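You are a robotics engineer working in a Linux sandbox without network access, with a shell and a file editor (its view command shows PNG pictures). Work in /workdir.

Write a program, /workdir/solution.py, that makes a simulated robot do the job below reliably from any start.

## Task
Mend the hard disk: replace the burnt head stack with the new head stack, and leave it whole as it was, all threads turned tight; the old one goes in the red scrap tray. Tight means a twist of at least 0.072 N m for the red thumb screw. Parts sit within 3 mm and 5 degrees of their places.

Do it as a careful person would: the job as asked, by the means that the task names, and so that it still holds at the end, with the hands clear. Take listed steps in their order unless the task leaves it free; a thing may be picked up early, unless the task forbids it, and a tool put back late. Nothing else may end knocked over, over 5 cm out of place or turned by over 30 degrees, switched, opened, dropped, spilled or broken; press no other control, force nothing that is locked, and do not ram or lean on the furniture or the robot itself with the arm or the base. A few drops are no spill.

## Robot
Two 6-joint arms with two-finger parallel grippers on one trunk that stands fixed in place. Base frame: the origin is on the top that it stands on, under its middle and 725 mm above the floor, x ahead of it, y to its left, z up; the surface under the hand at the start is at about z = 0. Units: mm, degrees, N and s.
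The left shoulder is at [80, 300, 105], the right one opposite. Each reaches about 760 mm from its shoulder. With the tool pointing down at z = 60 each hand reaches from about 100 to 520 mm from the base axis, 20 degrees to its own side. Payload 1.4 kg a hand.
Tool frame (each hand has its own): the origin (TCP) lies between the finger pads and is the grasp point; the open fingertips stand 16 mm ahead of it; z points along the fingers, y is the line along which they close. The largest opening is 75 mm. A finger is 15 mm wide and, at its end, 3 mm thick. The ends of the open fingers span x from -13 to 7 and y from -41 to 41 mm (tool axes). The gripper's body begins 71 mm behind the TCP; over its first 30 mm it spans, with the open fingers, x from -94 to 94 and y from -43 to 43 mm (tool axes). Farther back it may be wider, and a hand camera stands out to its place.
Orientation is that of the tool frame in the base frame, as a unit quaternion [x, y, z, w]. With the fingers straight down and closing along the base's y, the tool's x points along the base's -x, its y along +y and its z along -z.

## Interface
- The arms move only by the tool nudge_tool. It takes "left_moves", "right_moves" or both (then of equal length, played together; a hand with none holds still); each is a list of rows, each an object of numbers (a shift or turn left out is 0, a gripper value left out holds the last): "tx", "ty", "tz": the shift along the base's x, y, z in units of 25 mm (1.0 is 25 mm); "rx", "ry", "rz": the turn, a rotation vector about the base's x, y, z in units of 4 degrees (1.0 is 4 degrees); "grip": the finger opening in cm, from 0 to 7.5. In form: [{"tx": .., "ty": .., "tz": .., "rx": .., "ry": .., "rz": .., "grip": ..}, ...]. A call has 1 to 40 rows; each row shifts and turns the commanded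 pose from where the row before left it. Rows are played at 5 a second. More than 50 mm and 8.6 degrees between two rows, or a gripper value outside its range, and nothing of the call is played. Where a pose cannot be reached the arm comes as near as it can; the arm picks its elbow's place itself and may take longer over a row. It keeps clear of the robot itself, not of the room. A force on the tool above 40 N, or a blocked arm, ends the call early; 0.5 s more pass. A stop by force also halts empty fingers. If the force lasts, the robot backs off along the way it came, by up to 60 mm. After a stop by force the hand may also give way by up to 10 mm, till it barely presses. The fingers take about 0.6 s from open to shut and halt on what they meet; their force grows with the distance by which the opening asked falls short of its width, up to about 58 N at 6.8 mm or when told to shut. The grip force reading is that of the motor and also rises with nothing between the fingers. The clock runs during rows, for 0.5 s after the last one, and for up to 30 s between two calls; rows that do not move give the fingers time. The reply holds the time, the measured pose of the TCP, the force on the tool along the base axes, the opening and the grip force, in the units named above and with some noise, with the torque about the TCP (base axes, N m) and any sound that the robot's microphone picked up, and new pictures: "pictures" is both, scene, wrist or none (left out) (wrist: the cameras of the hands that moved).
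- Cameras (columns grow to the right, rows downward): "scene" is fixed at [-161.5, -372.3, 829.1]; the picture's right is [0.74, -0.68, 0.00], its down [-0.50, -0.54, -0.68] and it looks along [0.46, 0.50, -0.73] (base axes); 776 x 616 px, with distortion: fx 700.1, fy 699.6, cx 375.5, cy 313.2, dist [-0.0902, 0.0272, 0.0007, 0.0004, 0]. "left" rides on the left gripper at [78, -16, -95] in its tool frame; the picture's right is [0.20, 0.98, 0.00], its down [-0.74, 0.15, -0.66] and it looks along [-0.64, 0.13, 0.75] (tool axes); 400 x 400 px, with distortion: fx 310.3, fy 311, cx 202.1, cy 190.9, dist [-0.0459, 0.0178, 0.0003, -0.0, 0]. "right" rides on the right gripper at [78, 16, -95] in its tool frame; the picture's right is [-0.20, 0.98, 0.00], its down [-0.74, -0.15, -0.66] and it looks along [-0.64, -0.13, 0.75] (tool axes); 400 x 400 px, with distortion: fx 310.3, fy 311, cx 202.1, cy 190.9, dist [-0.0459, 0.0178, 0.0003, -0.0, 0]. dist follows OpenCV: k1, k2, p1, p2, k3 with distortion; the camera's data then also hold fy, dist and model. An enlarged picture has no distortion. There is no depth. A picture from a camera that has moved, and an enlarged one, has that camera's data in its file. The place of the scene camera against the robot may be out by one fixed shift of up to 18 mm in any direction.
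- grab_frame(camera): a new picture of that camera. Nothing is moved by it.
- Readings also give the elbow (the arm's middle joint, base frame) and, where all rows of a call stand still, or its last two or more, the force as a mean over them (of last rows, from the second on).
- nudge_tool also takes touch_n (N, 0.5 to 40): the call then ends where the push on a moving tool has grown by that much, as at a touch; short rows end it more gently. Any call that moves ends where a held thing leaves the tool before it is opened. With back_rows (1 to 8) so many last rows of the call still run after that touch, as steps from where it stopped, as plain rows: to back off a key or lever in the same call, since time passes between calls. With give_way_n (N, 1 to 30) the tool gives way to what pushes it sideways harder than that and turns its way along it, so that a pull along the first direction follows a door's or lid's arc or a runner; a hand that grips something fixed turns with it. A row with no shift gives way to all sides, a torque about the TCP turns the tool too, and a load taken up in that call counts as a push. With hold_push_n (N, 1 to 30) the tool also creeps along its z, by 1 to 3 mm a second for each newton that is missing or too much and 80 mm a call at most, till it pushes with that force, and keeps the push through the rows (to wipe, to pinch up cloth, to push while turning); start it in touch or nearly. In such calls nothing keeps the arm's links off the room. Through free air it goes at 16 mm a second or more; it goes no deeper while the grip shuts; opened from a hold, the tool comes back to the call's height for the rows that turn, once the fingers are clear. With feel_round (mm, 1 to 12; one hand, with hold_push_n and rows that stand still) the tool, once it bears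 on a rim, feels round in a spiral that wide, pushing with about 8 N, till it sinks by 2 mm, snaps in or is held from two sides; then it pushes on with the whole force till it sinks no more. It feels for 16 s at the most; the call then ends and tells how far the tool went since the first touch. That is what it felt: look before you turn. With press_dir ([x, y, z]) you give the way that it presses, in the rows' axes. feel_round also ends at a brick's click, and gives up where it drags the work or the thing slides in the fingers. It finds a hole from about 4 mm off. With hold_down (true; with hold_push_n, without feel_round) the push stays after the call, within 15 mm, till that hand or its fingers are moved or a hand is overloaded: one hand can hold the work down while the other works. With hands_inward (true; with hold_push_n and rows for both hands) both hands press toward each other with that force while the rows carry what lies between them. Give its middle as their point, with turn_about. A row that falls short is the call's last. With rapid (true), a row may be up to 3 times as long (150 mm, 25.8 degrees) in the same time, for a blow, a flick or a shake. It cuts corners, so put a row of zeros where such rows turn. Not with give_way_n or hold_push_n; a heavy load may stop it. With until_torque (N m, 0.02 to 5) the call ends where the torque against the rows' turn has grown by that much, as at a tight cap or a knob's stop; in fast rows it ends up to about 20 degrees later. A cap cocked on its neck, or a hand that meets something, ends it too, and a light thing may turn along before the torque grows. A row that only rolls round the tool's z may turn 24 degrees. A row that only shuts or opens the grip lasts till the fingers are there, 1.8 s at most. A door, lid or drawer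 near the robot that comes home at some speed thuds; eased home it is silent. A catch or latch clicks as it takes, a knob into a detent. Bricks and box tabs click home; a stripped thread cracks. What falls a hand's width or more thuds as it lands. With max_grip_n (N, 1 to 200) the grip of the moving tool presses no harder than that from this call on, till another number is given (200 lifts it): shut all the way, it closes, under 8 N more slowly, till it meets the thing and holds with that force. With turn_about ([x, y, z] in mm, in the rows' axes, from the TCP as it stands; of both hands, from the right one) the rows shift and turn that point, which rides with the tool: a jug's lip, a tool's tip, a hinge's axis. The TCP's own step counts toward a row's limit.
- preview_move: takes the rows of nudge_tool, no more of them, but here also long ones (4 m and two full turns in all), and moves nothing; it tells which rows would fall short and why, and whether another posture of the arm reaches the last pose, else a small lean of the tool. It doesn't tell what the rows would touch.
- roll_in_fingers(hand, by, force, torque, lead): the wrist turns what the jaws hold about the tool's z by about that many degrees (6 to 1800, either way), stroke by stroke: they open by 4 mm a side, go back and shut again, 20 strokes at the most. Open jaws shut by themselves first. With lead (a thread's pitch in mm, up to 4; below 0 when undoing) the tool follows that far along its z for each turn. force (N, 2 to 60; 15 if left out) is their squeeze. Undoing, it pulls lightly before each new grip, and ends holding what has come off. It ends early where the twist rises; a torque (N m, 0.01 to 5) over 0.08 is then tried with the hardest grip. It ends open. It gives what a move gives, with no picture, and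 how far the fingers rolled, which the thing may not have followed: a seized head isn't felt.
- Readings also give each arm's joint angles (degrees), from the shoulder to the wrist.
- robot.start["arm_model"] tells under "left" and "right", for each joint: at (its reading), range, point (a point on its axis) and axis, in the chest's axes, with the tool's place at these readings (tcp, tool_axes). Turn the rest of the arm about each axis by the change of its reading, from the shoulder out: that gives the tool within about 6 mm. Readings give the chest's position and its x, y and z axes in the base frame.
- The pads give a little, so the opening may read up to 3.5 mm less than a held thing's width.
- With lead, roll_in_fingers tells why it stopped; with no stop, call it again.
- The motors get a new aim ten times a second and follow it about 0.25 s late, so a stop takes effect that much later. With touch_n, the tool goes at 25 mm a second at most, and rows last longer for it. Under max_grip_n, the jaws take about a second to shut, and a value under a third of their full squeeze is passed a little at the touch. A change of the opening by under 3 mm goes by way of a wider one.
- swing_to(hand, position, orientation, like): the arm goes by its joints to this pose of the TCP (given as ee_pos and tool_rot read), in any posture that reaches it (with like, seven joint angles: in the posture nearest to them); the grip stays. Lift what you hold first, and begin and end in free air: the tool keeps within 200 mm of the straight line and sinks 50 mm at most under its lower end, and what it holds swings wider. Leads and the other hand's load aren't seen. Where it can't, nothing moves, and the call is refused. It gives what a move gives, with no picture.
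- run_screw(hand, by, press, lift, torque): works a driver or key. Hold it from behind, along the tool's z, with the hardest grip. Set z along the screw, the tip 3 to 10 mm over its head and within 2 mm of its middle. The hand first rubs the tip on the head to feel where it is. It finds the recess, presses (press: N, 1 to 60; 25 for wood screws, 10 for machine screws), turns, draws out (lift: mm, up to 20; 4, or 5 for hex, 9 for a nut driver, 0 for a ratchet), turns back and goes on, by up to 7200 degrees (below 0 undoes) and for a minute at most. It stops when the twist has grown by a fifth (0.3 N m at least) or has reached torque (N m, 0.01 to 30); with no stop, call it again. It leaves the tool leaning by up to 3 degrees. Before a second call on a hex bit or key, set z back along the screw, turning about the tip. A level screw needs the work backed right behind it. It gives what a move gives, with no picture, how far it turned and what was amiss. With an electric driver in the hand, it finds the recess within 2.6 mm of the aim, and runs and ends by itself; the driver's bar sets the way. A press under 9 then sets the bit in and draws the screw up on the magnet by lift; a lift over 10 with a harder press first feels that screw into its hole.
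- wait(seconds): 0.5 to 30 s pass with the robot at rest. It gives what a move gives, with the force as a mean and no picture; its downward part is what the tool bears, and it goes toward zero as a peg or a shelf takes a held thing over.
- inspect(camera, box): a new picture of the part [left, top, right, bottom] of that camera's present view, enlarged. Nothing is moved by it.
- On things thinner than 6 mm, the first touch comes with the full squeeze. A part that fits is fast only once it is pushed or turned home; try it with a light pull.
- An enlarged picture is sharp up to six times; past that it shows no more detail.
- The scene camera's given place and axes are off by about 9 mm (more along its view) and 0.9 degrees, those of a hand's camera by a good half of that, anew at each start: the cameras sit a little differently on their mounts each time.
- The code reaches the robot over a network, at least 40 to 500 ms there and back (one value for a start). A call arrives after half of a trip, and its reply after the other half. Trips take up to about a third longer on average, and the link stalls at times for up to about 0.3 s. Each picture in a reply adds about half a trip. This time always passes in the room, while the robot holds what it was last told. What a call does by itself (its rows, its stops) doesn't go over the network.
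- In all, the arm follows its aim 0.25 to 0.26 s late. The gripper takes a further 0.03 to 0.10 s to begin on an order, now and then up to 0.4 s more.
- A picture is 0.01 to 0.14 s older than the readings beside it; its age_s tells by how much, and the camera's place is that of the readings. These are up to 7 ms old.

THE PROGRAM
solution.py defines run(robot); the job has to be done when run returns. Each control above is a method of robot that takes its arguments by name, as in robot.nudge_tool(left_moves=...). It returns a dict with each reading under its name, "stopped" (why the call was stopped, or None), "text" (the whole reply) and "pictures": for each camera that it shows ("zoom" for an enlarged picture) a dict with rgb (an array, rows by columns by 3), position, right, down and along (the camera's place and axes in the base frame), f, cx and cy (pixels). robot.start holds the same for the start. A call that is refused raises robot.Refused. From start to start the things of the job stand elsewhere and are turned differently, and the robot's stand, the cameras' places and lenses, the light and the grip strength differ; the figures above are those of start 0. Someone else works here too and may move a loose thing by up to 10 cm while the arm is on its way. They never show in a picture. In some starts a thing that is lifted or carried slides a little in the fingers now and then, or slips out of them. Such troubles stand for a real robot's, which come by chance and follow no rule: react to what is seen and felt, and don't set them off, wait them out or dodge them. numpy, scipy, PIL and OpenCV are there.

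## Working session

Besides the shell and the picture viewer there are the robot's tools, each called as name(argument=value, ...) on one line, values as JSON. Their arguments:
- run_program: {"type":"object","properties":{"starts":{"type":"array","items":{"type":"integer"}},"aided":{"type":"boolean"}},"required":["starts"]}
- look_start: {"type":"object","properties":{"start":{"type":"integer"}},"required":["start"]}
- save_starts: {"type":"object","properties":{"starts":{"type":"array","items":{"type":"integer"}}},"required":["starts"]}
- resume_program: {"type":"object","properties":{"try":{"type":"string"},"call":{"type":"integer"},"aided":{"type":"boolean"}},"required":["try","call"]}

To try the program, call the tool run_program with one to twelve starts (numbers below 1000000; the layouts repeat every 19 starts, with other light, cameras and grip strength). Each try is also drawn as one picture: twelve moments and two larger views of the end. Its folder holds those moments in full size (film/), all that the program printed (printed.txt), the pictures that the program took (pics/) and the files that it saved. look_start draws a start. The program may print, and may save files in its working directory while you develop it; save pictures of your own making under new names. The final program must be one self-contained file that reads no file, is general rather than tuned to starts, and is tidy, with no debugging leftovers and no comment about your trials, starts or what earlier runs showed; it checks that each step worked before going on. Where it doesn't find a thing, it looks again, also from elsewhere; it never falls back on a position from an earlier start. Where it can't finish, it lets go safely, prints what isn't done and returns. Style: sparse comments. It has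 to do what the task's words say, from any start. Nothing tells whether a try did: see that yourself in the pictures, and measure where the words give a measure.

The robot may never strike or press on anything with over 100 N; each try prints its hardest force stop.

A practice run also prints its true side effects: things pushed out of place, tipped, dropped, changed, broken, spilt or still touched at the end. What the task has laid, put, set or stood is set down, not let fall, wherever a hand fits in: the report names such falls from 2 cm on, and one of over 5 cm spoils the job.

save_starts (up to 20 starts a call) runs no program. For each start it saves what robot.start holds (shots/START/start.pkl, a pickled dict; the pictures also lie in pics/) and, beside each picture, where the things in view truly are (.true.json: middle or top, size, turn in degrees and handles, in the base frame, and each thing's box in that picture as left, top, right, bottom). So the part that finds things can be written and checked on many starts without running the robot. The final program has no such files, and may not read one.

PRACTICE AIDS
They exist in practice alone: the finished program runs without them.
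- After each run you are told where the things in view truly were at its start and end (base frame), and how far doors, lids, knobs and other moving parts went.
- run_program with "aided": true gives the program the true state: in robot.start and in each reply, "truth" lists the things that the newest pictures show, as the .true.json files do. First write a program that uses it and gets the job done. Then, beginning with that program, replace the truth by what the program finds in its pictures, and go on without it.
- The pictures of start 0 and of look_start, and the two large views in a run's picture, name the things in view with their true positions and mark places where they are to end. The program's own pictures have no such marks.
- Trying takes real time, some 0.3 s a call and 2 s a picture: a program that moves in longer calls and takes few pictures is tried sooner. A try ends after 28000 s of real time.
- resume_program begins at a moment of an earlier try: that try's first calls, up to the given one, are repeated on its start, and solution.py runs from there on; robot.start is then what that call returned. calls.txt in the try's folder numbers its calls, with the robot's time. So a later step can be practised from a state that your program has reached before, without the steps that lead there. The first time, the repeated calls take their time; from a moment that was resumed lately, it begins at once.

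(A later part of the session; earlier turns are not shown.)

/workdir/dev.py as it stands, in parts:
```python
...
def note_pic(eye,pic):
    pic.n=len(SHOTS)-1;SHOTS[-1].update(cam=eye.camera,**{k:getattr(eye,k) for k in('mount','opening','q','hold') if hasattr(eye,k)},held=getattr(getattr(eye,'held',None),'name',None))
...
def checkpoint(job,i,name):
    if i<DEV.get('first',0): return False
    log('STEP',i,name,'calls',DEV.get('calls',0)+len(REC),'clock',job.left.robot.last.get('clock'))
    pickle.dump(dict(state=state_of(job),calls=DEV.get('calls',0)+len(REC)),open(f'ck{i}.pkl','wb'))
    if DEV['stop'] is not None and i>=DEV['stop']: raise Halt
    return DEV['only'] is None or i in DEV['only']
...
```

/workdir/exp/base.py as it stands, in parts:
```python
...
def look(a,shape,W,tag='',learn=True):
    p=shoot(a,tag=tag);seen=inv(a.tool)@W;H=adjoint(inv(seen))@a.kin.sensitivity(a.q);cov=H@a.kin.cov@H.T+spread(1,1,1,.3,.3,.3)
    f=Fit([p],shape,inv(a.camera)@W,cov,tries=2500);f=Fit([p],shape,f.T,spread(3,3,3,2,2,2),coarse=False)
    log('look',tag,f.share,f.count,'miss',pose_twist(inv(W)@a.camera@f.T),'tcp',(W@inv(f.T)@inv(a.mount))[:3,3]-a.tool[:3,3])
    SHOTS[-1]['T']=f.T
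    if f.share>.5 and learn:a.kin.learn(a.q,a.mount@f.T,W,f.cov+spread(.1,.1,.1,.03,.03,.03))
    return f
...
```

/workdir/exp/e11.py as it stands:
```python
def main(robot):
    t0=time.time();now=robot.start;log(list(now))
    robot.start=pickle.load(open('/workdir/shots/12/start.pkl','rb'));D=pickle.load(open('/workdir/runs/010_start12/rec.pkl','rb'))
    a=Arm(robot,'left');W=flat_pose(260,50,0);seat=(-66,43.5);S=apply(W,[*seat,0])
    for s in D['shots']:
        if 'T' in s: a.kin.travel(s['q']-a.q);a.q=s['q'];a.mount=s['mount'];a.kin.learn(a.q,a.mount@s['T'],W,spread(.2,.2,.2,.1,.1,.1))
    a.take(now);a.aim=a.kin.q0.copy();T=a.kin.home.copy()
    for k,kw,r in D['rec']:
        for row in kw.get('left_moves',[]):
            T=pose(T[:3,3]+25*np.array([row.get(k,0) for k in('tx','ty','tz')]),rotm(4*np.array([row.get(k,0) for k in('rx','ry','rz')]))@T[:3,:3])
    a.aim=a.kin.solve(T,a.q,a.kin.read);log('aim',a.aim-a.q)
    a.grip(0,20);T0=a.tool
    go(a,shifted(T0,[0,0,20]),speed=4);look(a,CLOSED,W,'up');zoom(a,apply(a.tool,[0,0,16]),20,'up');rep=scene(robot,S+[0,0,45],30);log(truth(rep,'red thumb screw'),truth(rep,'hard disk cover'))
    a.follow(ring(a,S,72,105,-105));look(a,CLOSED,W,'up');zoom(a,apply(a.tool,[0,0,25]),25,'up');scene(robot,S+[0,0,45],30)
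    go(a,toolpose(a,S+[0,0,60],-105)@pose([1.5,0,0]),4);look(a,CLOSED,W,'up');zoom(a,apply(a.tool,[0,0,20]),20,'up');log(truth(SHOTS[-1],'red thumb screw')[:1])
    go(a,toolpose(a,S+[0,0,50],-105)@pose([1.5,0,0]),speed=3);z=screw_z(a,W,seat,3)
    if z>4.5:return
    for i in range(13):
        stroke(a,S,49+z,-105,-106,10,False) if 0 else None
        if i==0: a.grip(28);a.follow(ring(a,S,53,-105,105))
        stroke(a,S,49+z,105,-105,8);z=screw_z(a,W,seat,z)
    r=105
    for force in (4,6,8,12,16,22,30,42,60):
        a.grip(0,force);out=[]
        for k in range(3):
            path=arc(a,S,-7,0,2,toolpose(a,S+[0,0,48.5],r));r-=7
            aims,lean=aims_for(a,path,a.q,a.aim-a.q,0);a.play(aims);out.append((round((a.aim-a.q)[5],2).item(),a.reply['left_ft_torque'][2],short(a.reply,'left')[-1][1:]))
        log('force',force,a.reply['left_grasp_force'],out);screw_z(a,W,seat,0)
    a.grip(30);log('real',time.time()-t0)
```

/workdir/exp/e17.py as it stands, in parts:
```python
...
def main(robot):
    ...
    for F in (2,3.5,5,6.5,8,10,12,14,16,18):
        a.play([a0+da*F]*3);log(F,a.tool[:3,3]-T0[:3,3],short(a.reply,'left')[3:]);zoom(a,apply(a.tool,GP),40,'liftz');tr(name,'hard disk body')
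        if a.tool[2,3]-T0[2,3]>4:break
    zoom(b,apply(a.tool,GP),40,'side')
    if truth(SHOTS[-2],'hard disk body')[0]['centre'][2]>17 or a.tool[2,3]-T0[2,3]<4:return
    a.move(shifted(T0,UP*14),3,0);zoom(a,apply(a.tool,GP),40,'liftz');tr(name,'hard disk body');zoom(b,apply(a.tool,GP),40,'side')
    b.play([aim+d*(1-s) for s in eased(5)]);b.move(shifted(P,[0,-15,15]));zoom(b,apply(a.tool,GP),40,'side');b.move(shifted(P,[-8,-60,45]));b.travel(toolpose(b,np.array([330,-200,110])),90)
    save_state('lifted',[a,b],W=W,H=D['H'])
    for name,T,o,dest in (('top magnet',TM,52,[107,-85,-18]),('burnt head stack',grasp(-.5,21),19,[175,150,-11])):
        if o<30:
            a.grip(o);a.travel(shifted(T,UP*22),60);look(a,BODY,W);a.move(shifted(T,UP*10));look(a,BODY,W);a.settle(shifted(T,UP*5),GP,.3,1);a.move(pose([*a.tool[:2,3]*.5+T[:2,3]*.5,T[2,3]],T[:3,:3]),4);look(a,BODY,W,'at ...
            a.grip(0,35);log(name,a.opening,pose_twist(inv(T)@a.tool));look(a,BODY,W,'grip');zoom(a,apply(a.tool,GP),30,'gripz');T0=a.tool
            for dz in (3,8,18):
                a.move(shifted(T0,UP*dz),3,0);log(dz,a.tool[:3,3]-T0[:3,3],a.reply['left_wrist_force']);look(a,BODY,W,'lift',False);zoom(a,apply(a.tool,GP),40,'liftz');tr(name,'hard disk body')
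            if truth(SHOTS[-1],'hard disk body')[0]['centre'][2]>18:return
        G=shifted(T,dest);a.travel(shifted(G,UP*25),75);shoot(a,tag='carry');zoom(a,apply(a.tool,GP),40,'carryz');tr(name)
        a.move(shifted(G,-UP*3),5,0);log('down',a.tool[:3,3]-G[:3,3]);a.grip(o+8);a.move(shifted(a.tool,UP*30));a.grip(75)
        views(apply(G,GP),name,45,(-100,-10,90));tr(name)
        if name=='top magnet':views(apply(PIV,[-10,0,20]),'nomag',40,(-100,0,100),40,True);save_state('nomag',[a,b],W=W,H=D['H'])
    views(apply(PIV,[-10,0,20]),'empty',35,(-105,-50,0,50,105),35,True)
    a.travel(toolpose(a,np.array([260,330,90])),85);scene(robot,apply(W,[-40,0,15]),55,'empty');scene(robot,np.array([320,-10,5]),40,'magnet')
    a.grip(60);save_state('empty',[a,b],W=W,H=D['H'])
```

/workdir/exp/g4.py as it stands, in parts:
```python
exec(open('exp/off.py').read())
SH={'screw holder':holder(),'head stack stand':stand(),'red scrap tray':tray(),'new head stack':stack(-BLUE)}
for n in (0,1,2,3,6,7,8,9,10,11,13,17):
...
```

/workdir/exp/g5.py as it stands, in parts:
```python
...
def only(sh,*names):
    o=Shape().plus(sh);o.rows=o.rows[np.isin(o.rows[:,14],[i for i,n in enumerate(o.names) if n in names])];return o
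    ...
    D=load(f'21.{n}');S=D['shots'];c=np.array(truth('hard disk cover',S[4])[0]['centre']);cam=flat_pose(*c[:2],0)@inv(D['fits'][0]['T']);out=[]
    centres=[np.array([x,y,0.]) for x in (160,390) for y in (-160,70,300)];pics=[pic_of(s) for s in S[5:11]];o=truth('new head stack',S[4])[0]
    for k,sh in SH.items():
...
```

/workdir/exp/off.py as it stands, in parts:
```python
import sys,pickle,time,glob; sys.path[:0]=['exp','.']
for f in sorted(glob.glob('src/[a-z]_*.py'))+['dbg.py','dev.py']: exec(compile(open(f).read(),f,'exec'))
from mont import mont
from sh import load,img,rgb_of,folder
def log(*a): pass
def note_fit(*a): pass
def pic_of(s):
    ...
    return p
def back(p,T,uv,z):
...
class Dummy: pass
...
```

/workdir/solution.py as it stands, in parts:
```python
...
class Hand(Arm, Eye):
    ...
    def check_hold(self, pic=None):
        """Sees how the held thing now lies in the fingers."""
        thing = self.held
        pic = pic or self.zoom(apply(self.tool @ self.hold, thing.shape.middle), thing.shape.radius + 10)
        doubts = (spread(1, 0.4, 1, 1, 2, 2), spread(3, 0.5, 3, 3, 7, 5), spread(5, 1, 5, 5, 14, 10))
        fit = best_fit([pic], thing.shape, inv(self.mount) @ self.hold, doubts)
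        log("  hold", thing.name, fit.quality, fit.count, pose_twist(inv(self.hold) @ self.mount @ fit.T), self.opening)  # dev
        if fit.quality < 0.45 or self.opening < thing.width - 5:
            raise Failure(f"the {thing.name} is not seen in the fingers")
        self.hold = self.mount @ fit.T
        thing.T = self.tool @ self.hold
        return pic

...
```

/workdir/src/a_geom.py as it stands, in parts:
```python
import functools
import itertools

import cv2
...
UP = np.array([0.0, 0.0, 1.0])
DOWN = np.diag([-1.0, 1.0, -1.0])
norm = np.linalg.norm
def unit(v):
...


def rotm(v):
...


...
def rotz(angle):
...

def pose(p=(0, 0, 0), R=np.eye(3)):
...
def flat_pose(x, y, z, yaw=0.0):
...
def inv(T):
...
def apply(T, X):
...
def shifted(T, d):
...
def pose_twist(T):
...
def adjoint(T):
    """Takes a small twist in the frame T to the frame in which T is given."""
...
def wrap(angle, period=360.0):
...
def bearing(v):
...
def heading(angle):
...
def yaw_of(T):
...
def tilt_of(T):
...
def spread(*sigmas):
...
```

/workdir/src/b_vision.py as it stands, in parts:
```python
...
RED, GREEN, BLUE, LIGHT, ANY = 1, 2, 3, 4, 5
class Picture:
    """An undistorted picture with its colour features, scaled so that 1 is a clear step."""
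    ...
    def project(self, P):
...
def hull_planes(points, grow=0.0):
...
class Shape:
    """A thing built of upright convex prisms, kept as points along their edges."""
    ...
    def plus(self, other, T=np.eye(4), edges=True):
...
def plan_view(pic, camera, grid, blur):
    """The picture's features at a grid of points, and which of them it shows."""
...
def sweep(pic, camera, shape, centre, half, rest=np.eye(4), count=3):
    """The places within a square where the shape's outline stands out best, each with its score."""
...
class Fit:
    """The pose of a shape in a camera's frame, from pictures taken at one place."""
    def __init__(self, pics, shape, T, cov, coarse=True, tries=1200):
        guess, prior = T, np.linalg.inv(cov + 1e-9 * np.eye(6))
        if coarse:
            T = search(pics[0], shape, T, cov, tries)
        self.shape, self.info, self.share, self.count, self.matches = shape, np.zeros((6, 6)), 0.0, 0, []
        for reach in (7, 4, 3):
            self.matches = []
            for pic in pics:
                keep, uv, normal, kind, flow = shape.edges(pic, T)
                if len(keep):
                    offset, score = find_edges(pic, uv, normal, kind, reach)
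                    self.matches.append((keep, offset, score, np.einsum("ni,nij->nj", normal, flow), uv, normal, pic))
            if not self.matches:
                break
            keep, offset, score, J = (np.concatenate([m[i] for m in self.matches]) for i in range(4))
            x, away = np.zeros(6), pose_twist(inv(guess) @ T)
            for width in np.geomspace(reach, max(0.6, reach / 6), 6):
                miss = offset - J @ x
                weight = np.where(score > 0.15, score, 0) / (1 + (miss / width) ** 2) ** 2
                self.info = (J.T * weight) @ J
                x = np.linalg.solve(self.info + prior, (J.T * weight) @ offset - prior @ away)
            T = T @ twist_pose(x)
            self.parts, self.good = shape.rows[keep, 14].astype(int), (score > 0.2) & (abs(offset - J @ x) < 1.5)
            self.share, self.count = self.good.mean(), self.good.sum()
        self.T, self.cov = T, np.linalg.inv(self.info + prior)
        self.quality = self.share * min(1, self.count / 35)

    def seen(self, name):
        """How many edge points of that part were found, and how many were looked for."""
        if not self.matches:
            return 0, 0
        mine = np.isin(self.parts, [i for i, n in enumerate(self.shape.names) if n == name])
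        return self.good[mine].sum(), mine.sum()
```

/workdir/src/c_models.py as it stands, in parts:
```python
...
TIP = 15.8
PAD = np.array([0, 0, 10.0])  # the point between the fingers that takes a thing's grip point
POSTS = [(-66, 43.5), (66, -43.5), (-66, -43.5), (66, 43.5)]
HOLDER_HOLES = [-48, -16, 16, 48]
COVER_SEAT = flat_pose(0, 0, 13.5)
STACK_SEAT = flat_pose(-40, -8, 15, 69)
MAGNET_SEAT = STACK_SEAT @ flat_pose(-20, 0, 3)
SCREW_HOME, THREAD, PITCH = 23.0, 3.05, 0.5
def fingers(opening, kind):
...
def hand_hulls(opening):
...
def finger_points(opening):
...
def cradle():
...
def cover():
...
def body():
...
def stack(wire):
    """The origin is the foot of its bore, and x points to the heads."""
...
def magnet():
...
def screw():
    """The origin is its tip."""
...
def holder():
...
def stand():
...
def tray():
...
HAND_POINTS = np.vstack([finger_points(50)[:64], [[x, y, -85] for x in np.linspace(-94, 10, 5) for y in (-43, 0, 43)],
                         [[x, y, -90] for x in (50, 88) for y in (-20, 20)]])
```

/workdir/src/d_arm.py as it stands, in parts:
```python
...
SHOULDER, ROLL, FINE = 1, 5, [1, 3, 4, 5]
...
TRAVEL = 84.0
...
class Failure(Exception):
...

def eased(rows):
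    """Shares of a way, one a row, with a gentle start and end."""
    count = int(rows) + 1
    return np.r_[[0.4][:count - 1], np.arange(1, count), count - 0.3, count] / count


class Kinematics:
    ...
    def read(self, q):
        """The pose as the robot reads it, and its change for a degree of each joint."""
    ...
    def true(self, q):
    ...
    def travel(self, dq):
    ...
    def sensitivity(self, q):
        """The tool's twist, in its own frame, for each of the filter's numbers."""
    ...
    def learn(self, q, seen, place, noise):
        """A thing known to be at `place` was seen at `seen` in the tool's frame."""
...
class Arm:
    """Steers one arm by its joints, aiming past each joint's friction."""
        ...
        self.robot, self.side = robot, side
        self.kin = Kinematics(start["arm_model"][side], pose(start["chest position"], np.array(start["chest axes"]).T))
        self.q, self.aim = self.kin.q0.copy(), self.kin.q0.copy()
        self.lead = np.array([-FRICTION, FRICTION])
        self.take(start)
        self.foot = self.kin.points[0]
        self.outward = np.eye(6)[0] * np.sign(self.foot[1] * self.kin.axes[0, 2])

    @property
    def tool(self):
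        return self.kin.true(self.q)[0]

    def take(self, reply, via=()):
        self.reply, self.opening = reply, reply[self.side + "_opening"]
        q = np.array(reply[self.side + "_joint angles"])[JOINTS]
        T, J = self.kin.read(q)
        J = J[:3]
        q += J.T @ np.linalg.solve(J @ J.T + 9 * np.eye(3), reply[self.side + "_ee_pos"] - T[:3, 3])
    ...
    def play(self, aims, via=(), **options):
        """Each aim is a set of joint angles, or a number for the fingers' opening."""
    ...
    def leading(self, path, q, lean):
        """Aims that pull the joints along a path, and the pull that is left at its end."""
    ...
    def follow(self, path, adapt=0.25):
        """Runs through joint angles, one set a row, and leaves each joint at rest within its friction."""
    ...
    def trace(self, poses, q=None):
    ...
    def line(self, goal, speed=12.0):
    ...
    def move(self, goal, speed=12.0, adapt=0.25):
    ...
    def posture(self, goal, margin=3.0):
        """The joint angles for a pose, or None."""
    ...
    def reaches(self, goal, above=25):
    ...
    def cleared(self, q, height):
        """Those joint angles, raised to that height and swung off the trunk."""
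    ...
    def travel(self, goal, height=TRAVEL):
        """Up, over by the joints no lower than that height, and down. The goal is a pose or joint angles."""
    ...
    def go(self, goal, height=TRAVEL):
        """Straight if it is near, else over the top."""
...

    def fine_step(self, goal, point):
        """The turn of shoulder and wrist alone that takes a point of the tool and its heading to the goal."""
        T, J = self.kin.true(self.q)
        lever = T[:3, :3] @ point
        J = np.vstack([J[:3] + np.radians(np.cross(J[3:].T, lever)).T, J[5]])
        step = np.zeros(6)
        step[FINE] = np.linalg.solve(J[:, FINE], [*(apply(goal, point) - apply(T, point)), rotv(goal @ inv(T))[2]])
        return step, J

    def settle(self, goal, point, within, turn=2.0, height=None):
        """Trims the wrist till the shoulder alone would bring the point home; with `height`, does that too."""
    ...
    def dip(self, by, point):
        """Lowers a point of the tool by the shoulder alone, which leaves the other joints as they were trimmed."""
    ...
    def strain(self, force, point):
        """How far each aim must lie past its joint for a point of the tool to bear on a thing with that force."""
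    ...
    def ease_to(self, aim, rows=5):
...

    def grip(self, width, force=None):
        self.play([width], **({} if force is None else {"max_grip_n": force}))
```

View /workdir/v/a.jpg

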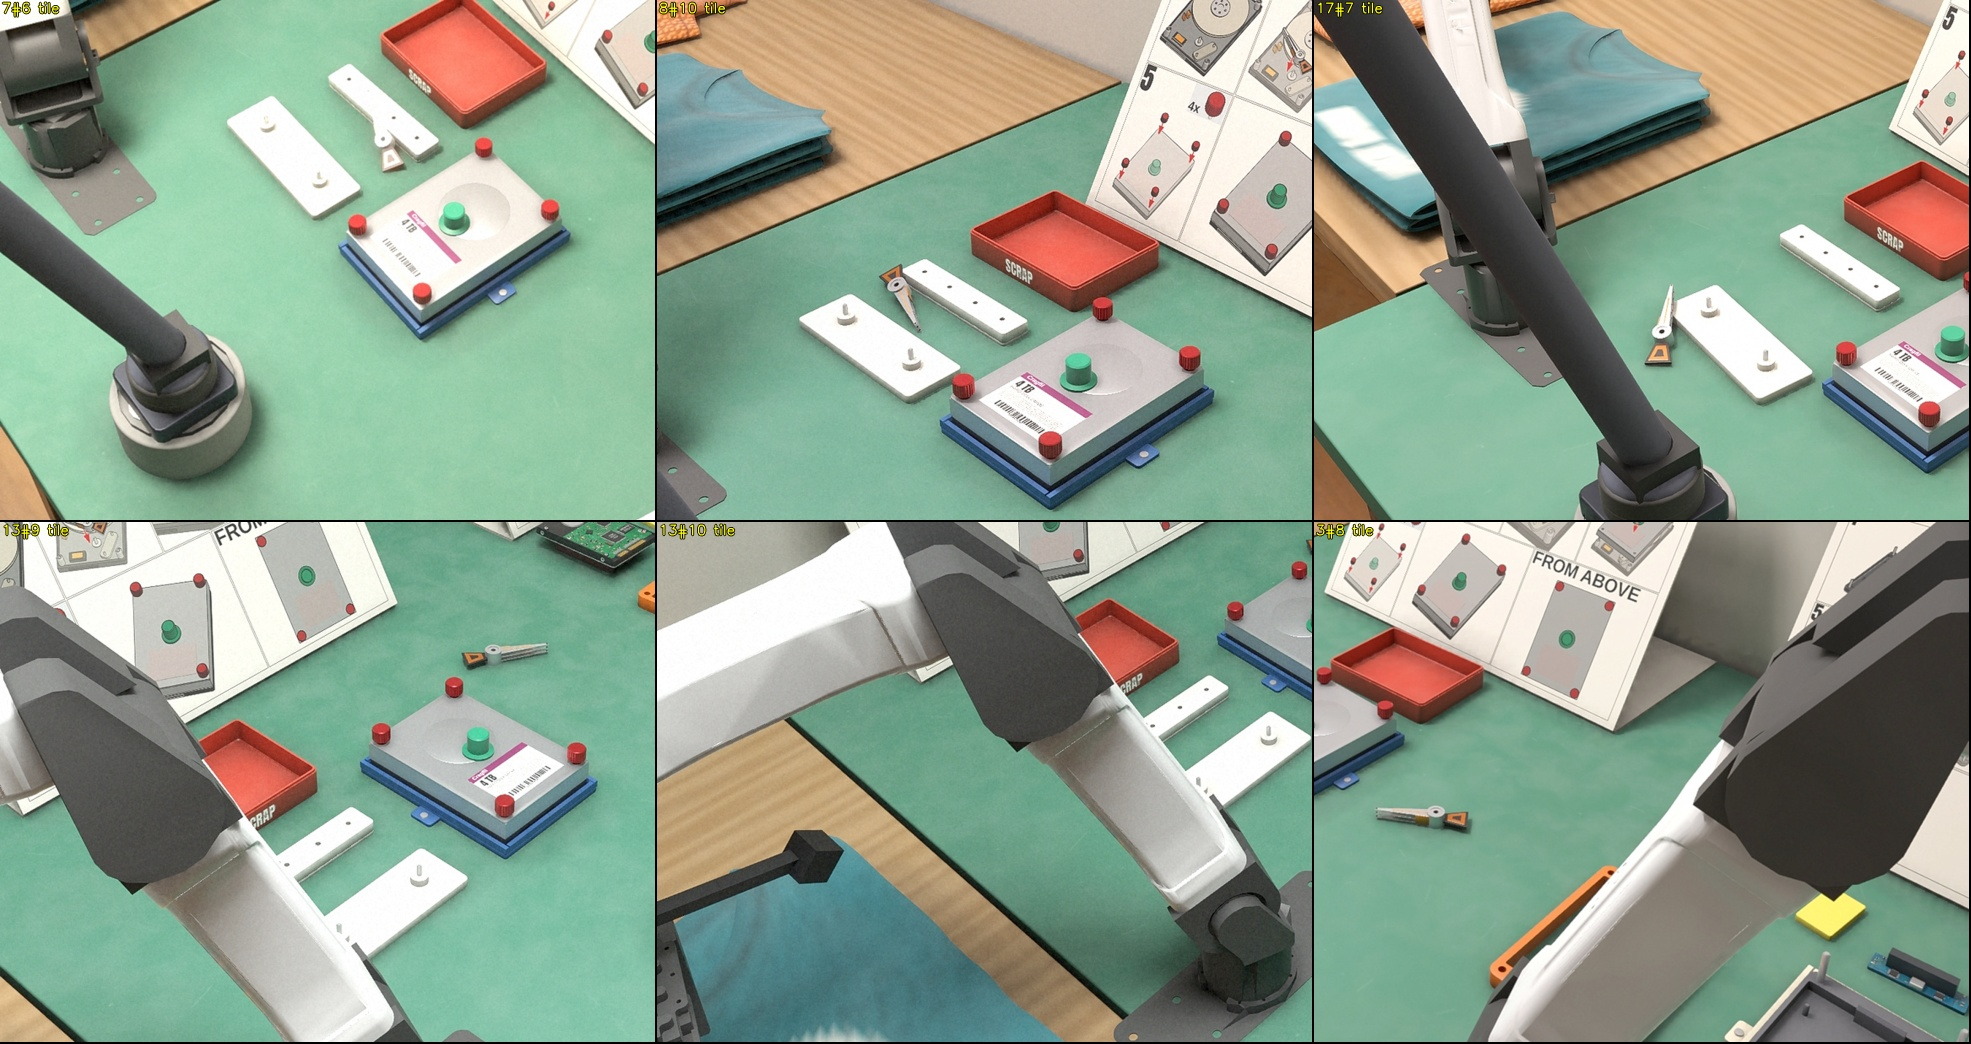

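```bash
cd /workdir && python3 - <<'EOF'
p='/workdir/src/b_vision.py';s=open(p).read()
s=s.replace('''    @property
    def middle(self):''','''    def only(self, *names):
        some = Shape().plus(self)
        some.rows = some.rows[[self.names[int(part)] in names for part in some.rows[:, 14]]]
        return some

    @property
    def middle(self):''')
a=s.index('\n    def seen(self, name)')
s=s[:a]+'\n\n'
s=s.replace('''            self.parts, self.good = shape.rows[keep, 14].astype(int), (score > 0.2) & (abs(offset - J @ x) < 1.5)
            self.share, self.count = self.good.mean(), self.good.sum()
''','''            good = (score > 0.2) & (abs(offset - J @ x) < 1.5)
            self.share, self.count = good.mean(), good.sum()
''')
open(p,'w').write(s)
p='/workdir/src/d_arm.py';s=open(p).read()
s=s.replace('''    def fine_step(self''','''    def hover(self, goal, by):
        """Goes that far above the goal, to where the shoulder alone leads down to it."""
        self.move(self.kin.true(self.cleared(self.trace([goal])[0], goal[2, 3] + by))[0], 6)

    def fine_step(self''')
s=s.replace('''    def grip(self, width''','''    def heard(self, sound):
        return any(line.startswith("heard") and sound in line for line in self.reply["text"].splitlines())

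    def grip(self, width''')
open(p,'w').write(s)
EOF
cat > src/e_hand.py <<'EOF'
# ---------------------------------------------------------------- cameras and hands

KNOWN = spread(1.5, 1.5, 1, 0.4, 0.4, 1)
ROUGH = spread(6, 6, 3, 1.5, 1.5, 5)
ASKEW = spread(6, 6, 6, 8, 8, 6)
TUMBLED = spread(8, 8, 8, 14, 14, 12)
PROBES = [np.zeros(3)] * 2 + [r * heading(a) for r, first in ((1, 0), (1.8, 45)) for a in first + np.array([0, 180, 90, 270])]


def grasp(z, yaw=0.0, lean=0.0, x=0.0):
    """The tool's pose on a thing. At yaw 180 the camera is on the thing's +x side; a lean below 0 lowers the camera."""
    return pose([x, 0, z], rotz(yaw) @ DOWN @ rotm([0, lean, 0])) @ pose(-PAD)


class Thing:
    """`fitting` are the grasps with which it is built in, `moving` more with which it can be moved, best first."""

    def __init__(self, name, shape, mark=None, fitting=(), moving=(), widths=(0, 0), opening=0.0, force=35.0, height=TRAVEL):
        self.name, self.shape, self.mark = name, shape, mark
        self.fitting, self.moving = list(fitting), [*fitting, *moving]
        self.widths, self.opening, self.force, self.height = widths, opening, force, height
        self.T, self.seated = None, False

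    @property
    def middle(self):
        return apply(self.T, self.shape.middle)

    def copy(self, T=None):
        twin = copy.copy(self)
        twin.T = self.T if T is None else T
        return twin

    def distance(self, points):
        return self.shape.distance(apply(inv(self.T), points)).min()


def best_fit(pics, shape, T, doubts, enough=0.85):
    """Fits with ever more doubt about the guess till most of the outline is found."""
    best = None
    for doubt in doubts:
        fit = Fit(pics, shape, T, doubt, tries=2500)
        fit = Fit(pics, shape, fit.T, doubt, coarse=False)
        if best is None or fit.quality > best.quality + 0.03:
            best = fit
        if best.quality > enough:
            break
    note_fit(best, pics, T)  # dev
    return best


class Eye:
    def __init__(self, robot, name):
        self.robot, self.name = robot, name
        self.wide = Picture(robot.start["pictures"][name])

    def picture(self, box=None):
        box = [0, 0, *self.wide.size] if box is None else box
        pic = Picture(self.robot.inspect(camera=self.name, box=[int(b) for b in box])["pictures"]["zoom"])
        note_pic(self, pic)  # dev
        return pic

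    def zoom(self, point, radius):
        P, size = apply(inv(self.camera), point), self.wide.size
        half = size * np.clip(radius * self.wide.f / max(P[2], 1) / size.min(), 1 / 12, 1 / 2)
        uv = self.wide.project(P).clip(half, size - half)
        return self.picture([*(uv - half), *(uv + half)])

    def close_up(self, thing):
        return self.zoom(thing.middle, thing.shape.radius + 14)

    def measure(self, thing, doubts=(KNOWN, ROUGH), least=0.55):
        """Updates the thing's pose if it is seen near where it was thought to be, and tells how well, else 0."""
        fit = best_fit([self.close_up(thing)], thing.shape, inv(self.camera) @ thing.T, doubts)
        log("  measure", self.name, thing.name, fit.quality, fit.count, pose_twist(inv(thing.T) @ self.camera @ fit.T))  # dev
        if fit.quality < least:
            return 0
        thing.T = self.camera @ fit.T
        return fit.quality

    def spot(self, thing, views, doubts=(ROUGH, ASKEW, TUMBLED)):
        """Seeks the thing in views, each a picture with the middle and half width of a square on the table."""
        found = [f for pic, centre, half in views for f in sweep(pic, self.camera, thing.mark or thing.shape, centre, half)]
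        found.sort(key=lambda f: -f[0])
        log("  spot", thing.name, [(round(float(s), 2), T[:2, 3].round().tolist()) for s, T in found[:5]])  # dev
        best = 0
        for score, T in found[:5]:
            likely = thing.copy(T)
            if best < 0.8 and score > max(0.3, found[0][0] - 0.2):
                quality = self.measure(likely, doubts, 0.65)
                best, thing.T = max((best, thing.T), (quality, likely.T), key=lambda f: f[0])
        return best


class Overhead(Eye):
    def __init__(self, robot):
        super().__init__(robot, "scene")
        self.camera = self.wide.given

    def survey(self):
        centres = [np.array([x, y, 0.0]) for x in (160, 390) for y in (-160, 70, 300)]
        return [(self.zoom(centre, 215), centre, 120) for centre in centres]

    def bare_mat(self):
        """Gives a function that tells how far the mat is bare round points."""
        cell, corner = 3, np.array([0, -330, 0])
        grid = corner + cell * np.stack(np.meshgrid(range(200), range(260), 0, indexing="ij"), -1)[:, :, 0]
        maps, shown = plan_view(self.picture(), self.camera, grid, 1.5)
        green = maps[GREEN - 1]
        bare = shown & (green > 0.45 * np.percentile(green[shown], 75))
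        room = cell * cv2.distanceTransform(np.pad(bare, 1).astype(np.uint8), cv2.DIST_L2, 5)
        return lambda X: room[tuple(np.moveaxis(((X - corner)[..., :2] / cell + 1.5).astype(int).clip(0, bare.shape), -1, 0))]


class Hand(Arm, Eye):
    def __init__(self, robot, side):
        Arm.__init__(self, robot, side)
        Eye.__init__(self, robot, side)
        self.mount = inv(self.kin.home) @ self.wide.given
        self.held, self.hold = None, None
        self.mounted = self.aligned = False

    @property
    def camera(self):
        return self.tool @ self.mount

    @property
    def load(self):
        return self.tool @ self.hold

    def picture(self, box=None):
        pic = super().picture(box)
        pic.blockers = [hull_planes(apply(inv(self.mount), hull), 1.2) for hull in hand_hulls(self.opening)]
        return pic

    def past_load(self, pic):
        """Marks what the held thing hides in the picture."""
        if self.held:
            pic.blockers += [hull_planes(apply(inv(self.mount) @ self.hold, c), 0.8) for c in self.held.shape.corners]
        return pic

    def close_up(self, thing):
        return self.past_load(super().close_up(thing))

    def find_mount(self):
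        """Finds from the fingers' outline how the camera sits on the hand."""
        if self.mounted:
            return
        pics = [Eye.picture(self), Eye.picture(self, np.tile(self.wide.size, 2) * [0.175, 0.075, 0.825, 0.725])]
        fit = Fit(pics, fingers(self.opening, -LIGHT), inv(self.mount), spread(4, 4, 4, 0.2, 0.2, 0.2))
        fit = Fit(pics, fingers(self.opening, ANY), fit.T, spread(2, 2, 2, 0.2, 0.2, 0.2), coarse=False)
        log("mount", self.side, pose_twist(inv(self.mount) @ inv(fit.T)), fit.quality)  # dev
        if fit.quality > 0.8:
            self.mount, self.mounted = inv(fit.T), True

    def sight(self, landmark):
        """Corrects the arm's model by a look at a thing whose place is known."""
        H = adjoint(inv(landmark.T) @ self.tool) @ self.kin.sensitivity(self.q)
        doubt = H @ self.kin.cov @ H.T + spread(1, 1, 1, 0.3, 0.3, 0.3)
        pic = self.past_load(self.picture())
        fit = best_fit([pic], landmark.shape, inv(self.camera) @ landmark.T, (doubt, 2 * doubt, 5 * doubt), 0.65)
        log("  sight", self.side, fit.quality, fit.count, pose_twist(inv(landmark.T) @ self.camera @ fit.T))  # dev
        if fit.quality > 0.5:
            noise = np.linalg.inv(fit.info + 1e-3 * np.eye(6)) + spread(0.15, 0.15, 0.1, 0.04, 0.04, 0.06)
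            self.kin.learn(self.q, self.mount @ fit.T, landmark.T, noise)
        return fit.quality > 0.5

    def facing(self, point, roll=0.0):
        """An upright frame at a point, in which a grasp of yaw 0 takes about that roll of the wrist."""
        return pose(point, rotz(bearing(point - self.foot) + roll))

    def view_of(self, point, rolls=(0, 50, -50, 90, -90), height=80.0):
        """A pose over the point from which the camera sees it, or None."""
        poses = (self.facing([*point[:2], 0], roll) @ grasp(height, lean=lean) for lean in (0, -12, 12, -24) for roll in rolls)
        return next((T for T in poses if self.posture(T, 6) is not None), None)

    def close_in(self, thing, grip, look, opening):
        """Lowers the open fingers round the thing and shuts them. `look` renews what is known of its place."""
        self.grip(opening)
        self.go(shifted(thing.T @ grip, UP * 28))
        require(look(), f"the {thing.name} is not seen where it was")
        self.hover(thing.T @ grip, 11)
        require(look(), f"the {thing.name} is not seen where it was")
        self.settle(thing.T @ grip, PAD, 0.45, 1.5)
        self.dip((self.tool - thing.T @ grip)[2, 3], PAD)
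        look()
        self.settle(thing.T @ grip, PAD, 1, 2.5, 0.9)
        self.close_on(thing)

    def close_on(self, thing):
        self.grip(0, thing.force)
        log(" close", thing.name, self.opening, self.reply[self.side + "_grasp_force"], apply(inv(thing.T) @ self.tool, PAD))  # dev
        require(thing.widths[0] < self.opening < thing.widths[1], f"the fingers did not close on the {thing.name}")
        self.held, self.hold = thing, inv(self.tool) @ thing.T

    def check_hold(self):
        """Sees how the held thing now lies in the fingers."""
        thing = self.held
        pic = self.zoom(apply(self.load, thing.shape.middle), thing.shape.radius + 10)
        doubts = (spread(1, 0.7, 1, 1, 2, 2), spread(3, 1, 3, 3, 7, 5), spread(5, 2, 5, 5, 14, 10))
        fit = best_fit([pic], thing.shape, inv(self.mount) @ self.hold, doubts, 0.75)
        log("  hold", thing.name, fit.quality, fit.count, pose_twist(inv(self.hold) @ self.mount @ fit.T), self.opening)  # dev
        require(fit.quality > 0.4 and self.opening > thing.widths[0], f"the {thing.name} is not seen in the fingers")
        self.hold = self.mount @ fit.T
        thing.T = self.load

    def carry(self, place):
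        self.go(place @ inv(self.hold), self.held.height)
        self.check_hold()

    def let_go(self):
        thing = self.held
        thing.T, self.held = self.load, None
        self.grip(self.opening + 5)
        self.rise(20)
        self.grip(max(thing.opening, 34))

    def set_down(self, place):
        """Stands the held thing on a level surface and sees that it stays."""
        thing = self.held
        self.carry(shifted(place, UP * 26))
        self.hover(place @ inv(self.hold), 5)
        for _ in range(4):
            before = self.load[2, 3]
            self.dip(5, PAD)
            log("  down", self.load[:3, 3] - place[:3, 3])  # dev
            if before - self.load[2, 3] < 2.5:
                break
        self.let_go()
        require(self.measure(thing, (KNOWN, ROUGH, ASKEW), 0.4), f"the {thing.name} is not where it was set down")

    def insert(self, seat, entry, look, play, turn=5.0):
        """Lowers the held thing to `seat()`. It meets its guide `entry` mm above that, and may be off by `play` there."""
        def over(height, aside=(0, 0, 0)):
            return seat() @ pose(UP * height + aside) @ inv(self.hold)

        def height():
            return (inv(seat()) @ self.load)[2, 3]

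        self.carry(shifted(seat(), UP * (entry + 14)))
        require(look(), f"the place for the {self.held.name} is not seen")
        for probe in PROBES:
            self.hover(over(entry, probe * play), 3.5)
            self.check_hold()
            look()
            if height() < entry + 1.2:
                self.dip(-2.5, PAD)
            self.settle(over(entry, probe * play), self.hold[:3, 3], play / 4, turn)
            self.dip(height() - entry + 5, self.hold[:3, 3])
            log(" peck", probe, pose_twist(inv(seat()) @ self.load), height() - entry)  # dev
            if height() < entry - 2.7:
                self.move(over(-2, probe * play), 2.5, 0)
                log(" home", pose_twist(inv(seat()) @ self.load))  # dev
                if height() < 2:
                    return
            self.rise(entry + 3 - height(), 3)
        raise Failure(f"the {self.held.name} does not go into its place")

    def ring(self, head, rolls, q=None):
        """The joints' way round an upright screw from one roll to another; `head` is the grasp at roll 0."""
        centre = pose(apply(head, PAD))
        turns = rolls[0] + eased(abs(rolls[1] - rolls[0]) / 21) * (rolls[1] - rolls[0])
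        return self.trace([centre @ flat_pose(0, 0, 0, turn) @ inv(centre) @ head for turn in turns], q)

    def stroke(self, head, rolls, force, bias):
        """Grips, turns from one roll to the other, opens and comes back."""
        out = self.ring(shifted(head, -UP), rolls)
        back = self.ring(shifted(head, bias), rolls[::-1], out[-1])
        turning, lean = self.leading(out, self.q, self.aim - self.q)
        returning, lean = self.leading(back, out[-1], lean)
        self.play([0, *turning, 28, *returning, back[-1] + lean], (out + back)[:-2], max_grip_n=force)


EOF
cat > src/f_job.py <<'EOF'
# ---------------------------------------------------------------- the job

HEAD = 16.0  # how far above its tip a screw is held
LEANS = (0, -12, 12, -24, 24, -36)


class Job:
    def __init__(self, robot):
        self.left, self.right, self.scene = Hand(robot, "left"), Hand(robot, "right"), Overhead(robot)
        self.disk = Thing("disk", cradle().plus(cover(), COVER_SEAT))
        self.holder, self.tray, self.stand = Thing("screw holder", holder()), Thing("tray", tray()), Thing("stand", stand())
        self.cover = Thing("cover", cover(), None, [grasp(27.5, 270, lean) for lean in (-8, -20)],
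                           [grasp(27.5, yaw, lean) for lean in (0, -20) for yaw in range(0, 360, 45)], (14, 19), 32, 45, 76)
        self.magnet = Thing("magnet", magnet(), None, [grasp(8, 180, -27) @ pose(-2.5 * UP)],
                            [grasp(10, yaw, lean) for lean in LEANS for yaw in (180, 0)], (38, 43), 52, 50, 64)
        by_hub = [grasp(12.3, 180, x=-2.5)]
        anyhow = [grasp(z, yaw, lean, x) for z, x in ((12, 0), (14, 0), (10, 14), (12, 14)) for lean in LEANS for yaw in (180, 0)]
        self.new = Thing("new head stack", stack(LIGHT), stack(LIGHT).only("wire", "bore"), by_hub, anyhow, (5, 16), 23, 40, 78)
        self.burnt = Thing("burnt head stack", stack(0), None, by_hub, anyhow, (5, 16), 23, 40, 66)
        self.screws = [Thing(f"screw {k + 1}", screw(), widths=(11.5, 15.5), opening=28, force=30) for k in range(4)]

    @property
    def things(self):
        return [self.disk, self.holder, self.tray, self.stand, self.cover, self.magnet, self.new, self.burnt, *self.screws]

    def seats(self):
        return [(self.cover, COVER_SEAT), (self.magnet, MAGNET_SEAT), (self.burnt, STACK_SEAT), (self.new, STACK_SEAT),
                *((thing, flat_pose(*post, SCREW_HOME)) for thing, post in zip(self.screws, POSTS))]

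    def seat_of(self, thing):
        return self.disk.T @ dict(self.seats())[thing]

    def note(self, thing, seated):
        """Keeps the disk's shape in step with what is built in."""
        thing.seated = seated
        shape = cradle() if self.cover.seated else body()
        for part, seat in self.seats():
            if part.seated and (part is self.cover or part in self.screws or not self.cover.seated):
                shape = shape.plus(part.shape, seat, part is self.cover)
        self.disk.shape = shape

    # ---- finding things

    def park(self):
        self.right.park()
        self.left.park()

    def use(self, hand):
        """Clears the other arm away; at first use, learns this arm's errors from looks at the disk."""
        (self.right if hand is self.left else self.left).park()
        if not hand.aligned:
            views = [hand.view_of(self.disk.middle, [roll], 90) for roll in (0, 65, -65)]
            seen = 0
            for view in (view for view in views if view is not None):
                hand.travel(view, 100)
                hand.find_mount()
                seen += hand.mounted and hand.sight(self.disk)
            require(seen > 1, f"the {hand.side} hand does not see the disk")
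            hand.aligned = True

    def survey(self):
        disk, scene, hand = self.disk, self.scene, self.left
        hand.find_mount()
        self.right.find_mount()
        self.park()
        views = scene.survey()
        require(scene.spot(disk, views, [ROUGH, ASKEW]), "the disk is not found")
        level = flat_pose(*disk.T[:2, 3], 0, yaw_of(disk.T))
        scene.camera, disk.T = level @ inv(disk.T) @ scene.camera, level
        for thing in (self.holder, self.tray, self.stand, self.new):
            scene.spot(thing, views)
        seen, view = disk.copy(), hand.view_of(disk.middle, height=100)
        require(view is not None, "the disk is out of reach")
        hand.travel(view, 100)
        require(hand.measure(seen, [spread(s, s, 8, 4, 4, 5) for s in (15, 25, 40)]), "the left hand does not see the disk")
        shift = (seen.T - disk.T)[:3, 3] * [1, 1, 0]
        scene.camera = shifted(scene.camera, shift)
        for thing in self.things:
            thing.T = None if thing.T is None else shifted(thing.T, shift)
        for thing in (self.cover, self.magnet, self.burnt, *self.screws):
            thing.T = self.seat_of(thing)
            self.note(thing, True)
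        self.use(hand)

    def look_for(self, thing, point):
        """Seeks the thing round a point with the camera of a hand that gets there."""
        for hand in (self.left, self.right):
            view = hand.view_of(point)
            if view is not None:
                self.use(hand)
                hand.travel(view)
                if thing.T is not None and norm(thing.middle - point) < 20 and hand.measure(thing, (ROUGH, ASKEW, TUMBLED), 0.8):
                    return hand
                pic = hand.picture()
                return hand if hand.spot(thing, [(pic, point + 60 * heading(a), 45) for a in range(45, 360, 90)]) else None

    def find(self, thing):
        """Looks where the thing was, then from overhead, then all over the table. Gives the hand that sees it."""
        def guesses():
            if thing.T is not None:
                yield thing.middle
            self.park()
            if self.scene.spot(thing, self.scene.survey()):
                yield thing.middle
            tour = [apply(self.disk.T, [x, y, 0]) for y in range(240, -250, -120) for x in (-130, 0, 130)[::(-1) ** (y // 120 % 2)]]
            for point in tour:
                if self.look_for(thing, point):
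                    yield thing.middle

        for point in guesses():
            hand = self.look_for(thing, point)
            if hand:
                return hand
        raise Failure(f"the {thing.name} is not found")

    # ---- moving loose things

    def usable(self, hand, thing, grasps):
        """The grasps that the hand reaches with room for its fingers, the best first."""
        others = [other for other in self.things if other is not thing and other.T is not None and not other.seated
                  and other.distance(thing.middle) < 130]
        rated = []
        for rank, grip in enumerate(grasps):
            tool = thing.T @ grip
            points = apply(tool, np.vstack([finger_points(thing.opening), finger_points(thing.widths[1]), HAND_POINTS[64:]]))
            room = min([points[:, 2].min() + 1] + [other.distance(points) for other in others])
            if room > 0.5 and hand.reaches(tool):
                rated.append((rank / len(grasps) + max(0, 2.5 - room) + 4 * (1 + tool[2, 2]), grip))
        return sorted(rated, key=lambda r: r[0])

    def free_place(self, thing, room, near, yaws, suits):
        """The bare spot nearest to a point where the thing can stand, of those that suit."""
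        grid = np.array([[x, y, 0.0] for x in range(90, 480, 15) for y in range(-240, 380, 15)])
        outline = np.vstack([s * thing.shape.rows[::3, :3] for s in (1, 0.75, 0.5, 0.25)])
        places = [(norm(p - near) + 8 * rank, p, yaw) for rank, yaw in enumerate(yaws)
                  for p in grid[room(grid[:, None] + outline @ rotz(yaw).T).min(1) > 14]]
        places = (flat_pose(*p, yaw) for _, p, yaw in sorted(places, key=lambda p: p[0]))
        return next((place for place in places if suits(place)), None)

    def pick(self, hand, thing, grip):
        self.use(hand)
        hand.close_in(thing, grip, lambda: hand.measure(thing, (KNOWN, ROUGH, ASKEW)), thing.opening)
        hand.rise(20)
        hand.check_hold()

    def lay_ready(self, thing):
        """Moves the thing till the left hand can take it as it has to be built in, and gives that grasp."""
        for _ in range(3):
            hand = self.find(thing)
            for other in (self.holder, self.stand, self.tray):
                if other.T is not None and other.distance(thing.middle) < 40:
                    hand.measure(other)
            fitting = self.usable(self.left, thing, thing.fitting)
            if fitting and fitting[0][0] < 1 and tilt_of(thing.T) < 6 and thing.T[2, 3] < 8:
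                return fitting[0][1]
            self.shift(thing)
        raise Failure(f"the {thing.name} cannot be laid ready")

    def shift(self, thing):
        self.park()
        room, seat = self.scene.bare_mat(), self.seat_of(thing)
        yaws = yaw_of(seat) + np.array([0, 30, -30, 60, 90, -60, 120, 150])
        ways = [(cost + 0.3 * (hand is self.right), hand, grip)
                for hand in (self.left, self.right) for cost, grip in self.usable(hand, thing, thing.moving)]
        log("ways", len(ways), sorted(round(float(w[0]), 2) for w in ways)[:5])  # dev
        for _, hand, grip in sorted(ways, key=lambda way: way[0])[:8]:
            place = self.free_place(thing, room, apply(self.disk.T, [-110, 100, 0]), yaws, lambda T: hand.reaches(T @ grip)
                                    and all(self.left.reaches(T @ flat_pose(0, 0, 0, a) @ thing.fitting[0]) for a in (-12, 12)))
            if place is not None:
                log("shift", hand.side, pose_twist(grip @ pose(PAD, DOWN)), "to", place[:2, 3], yaw_of(place))  # dev
                self.pick(hand, thing, grip)
                return hand.set_down(place)
        raise Failure(f"no hand gets at the {thing.name}")

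    def take(self, thing):
        if self.left.held is not thing:
            self.pick(self.left, thing, self.lay_ready(thing))

    def spare_place(self, thing, near):
        """A place on the mat for a part that comes out of the disk, and the grasp for it."""
        self.park()
        room, seat = self.scene.bare_mat(), self.seat_of(thing)
        for grip in thing.fitting:
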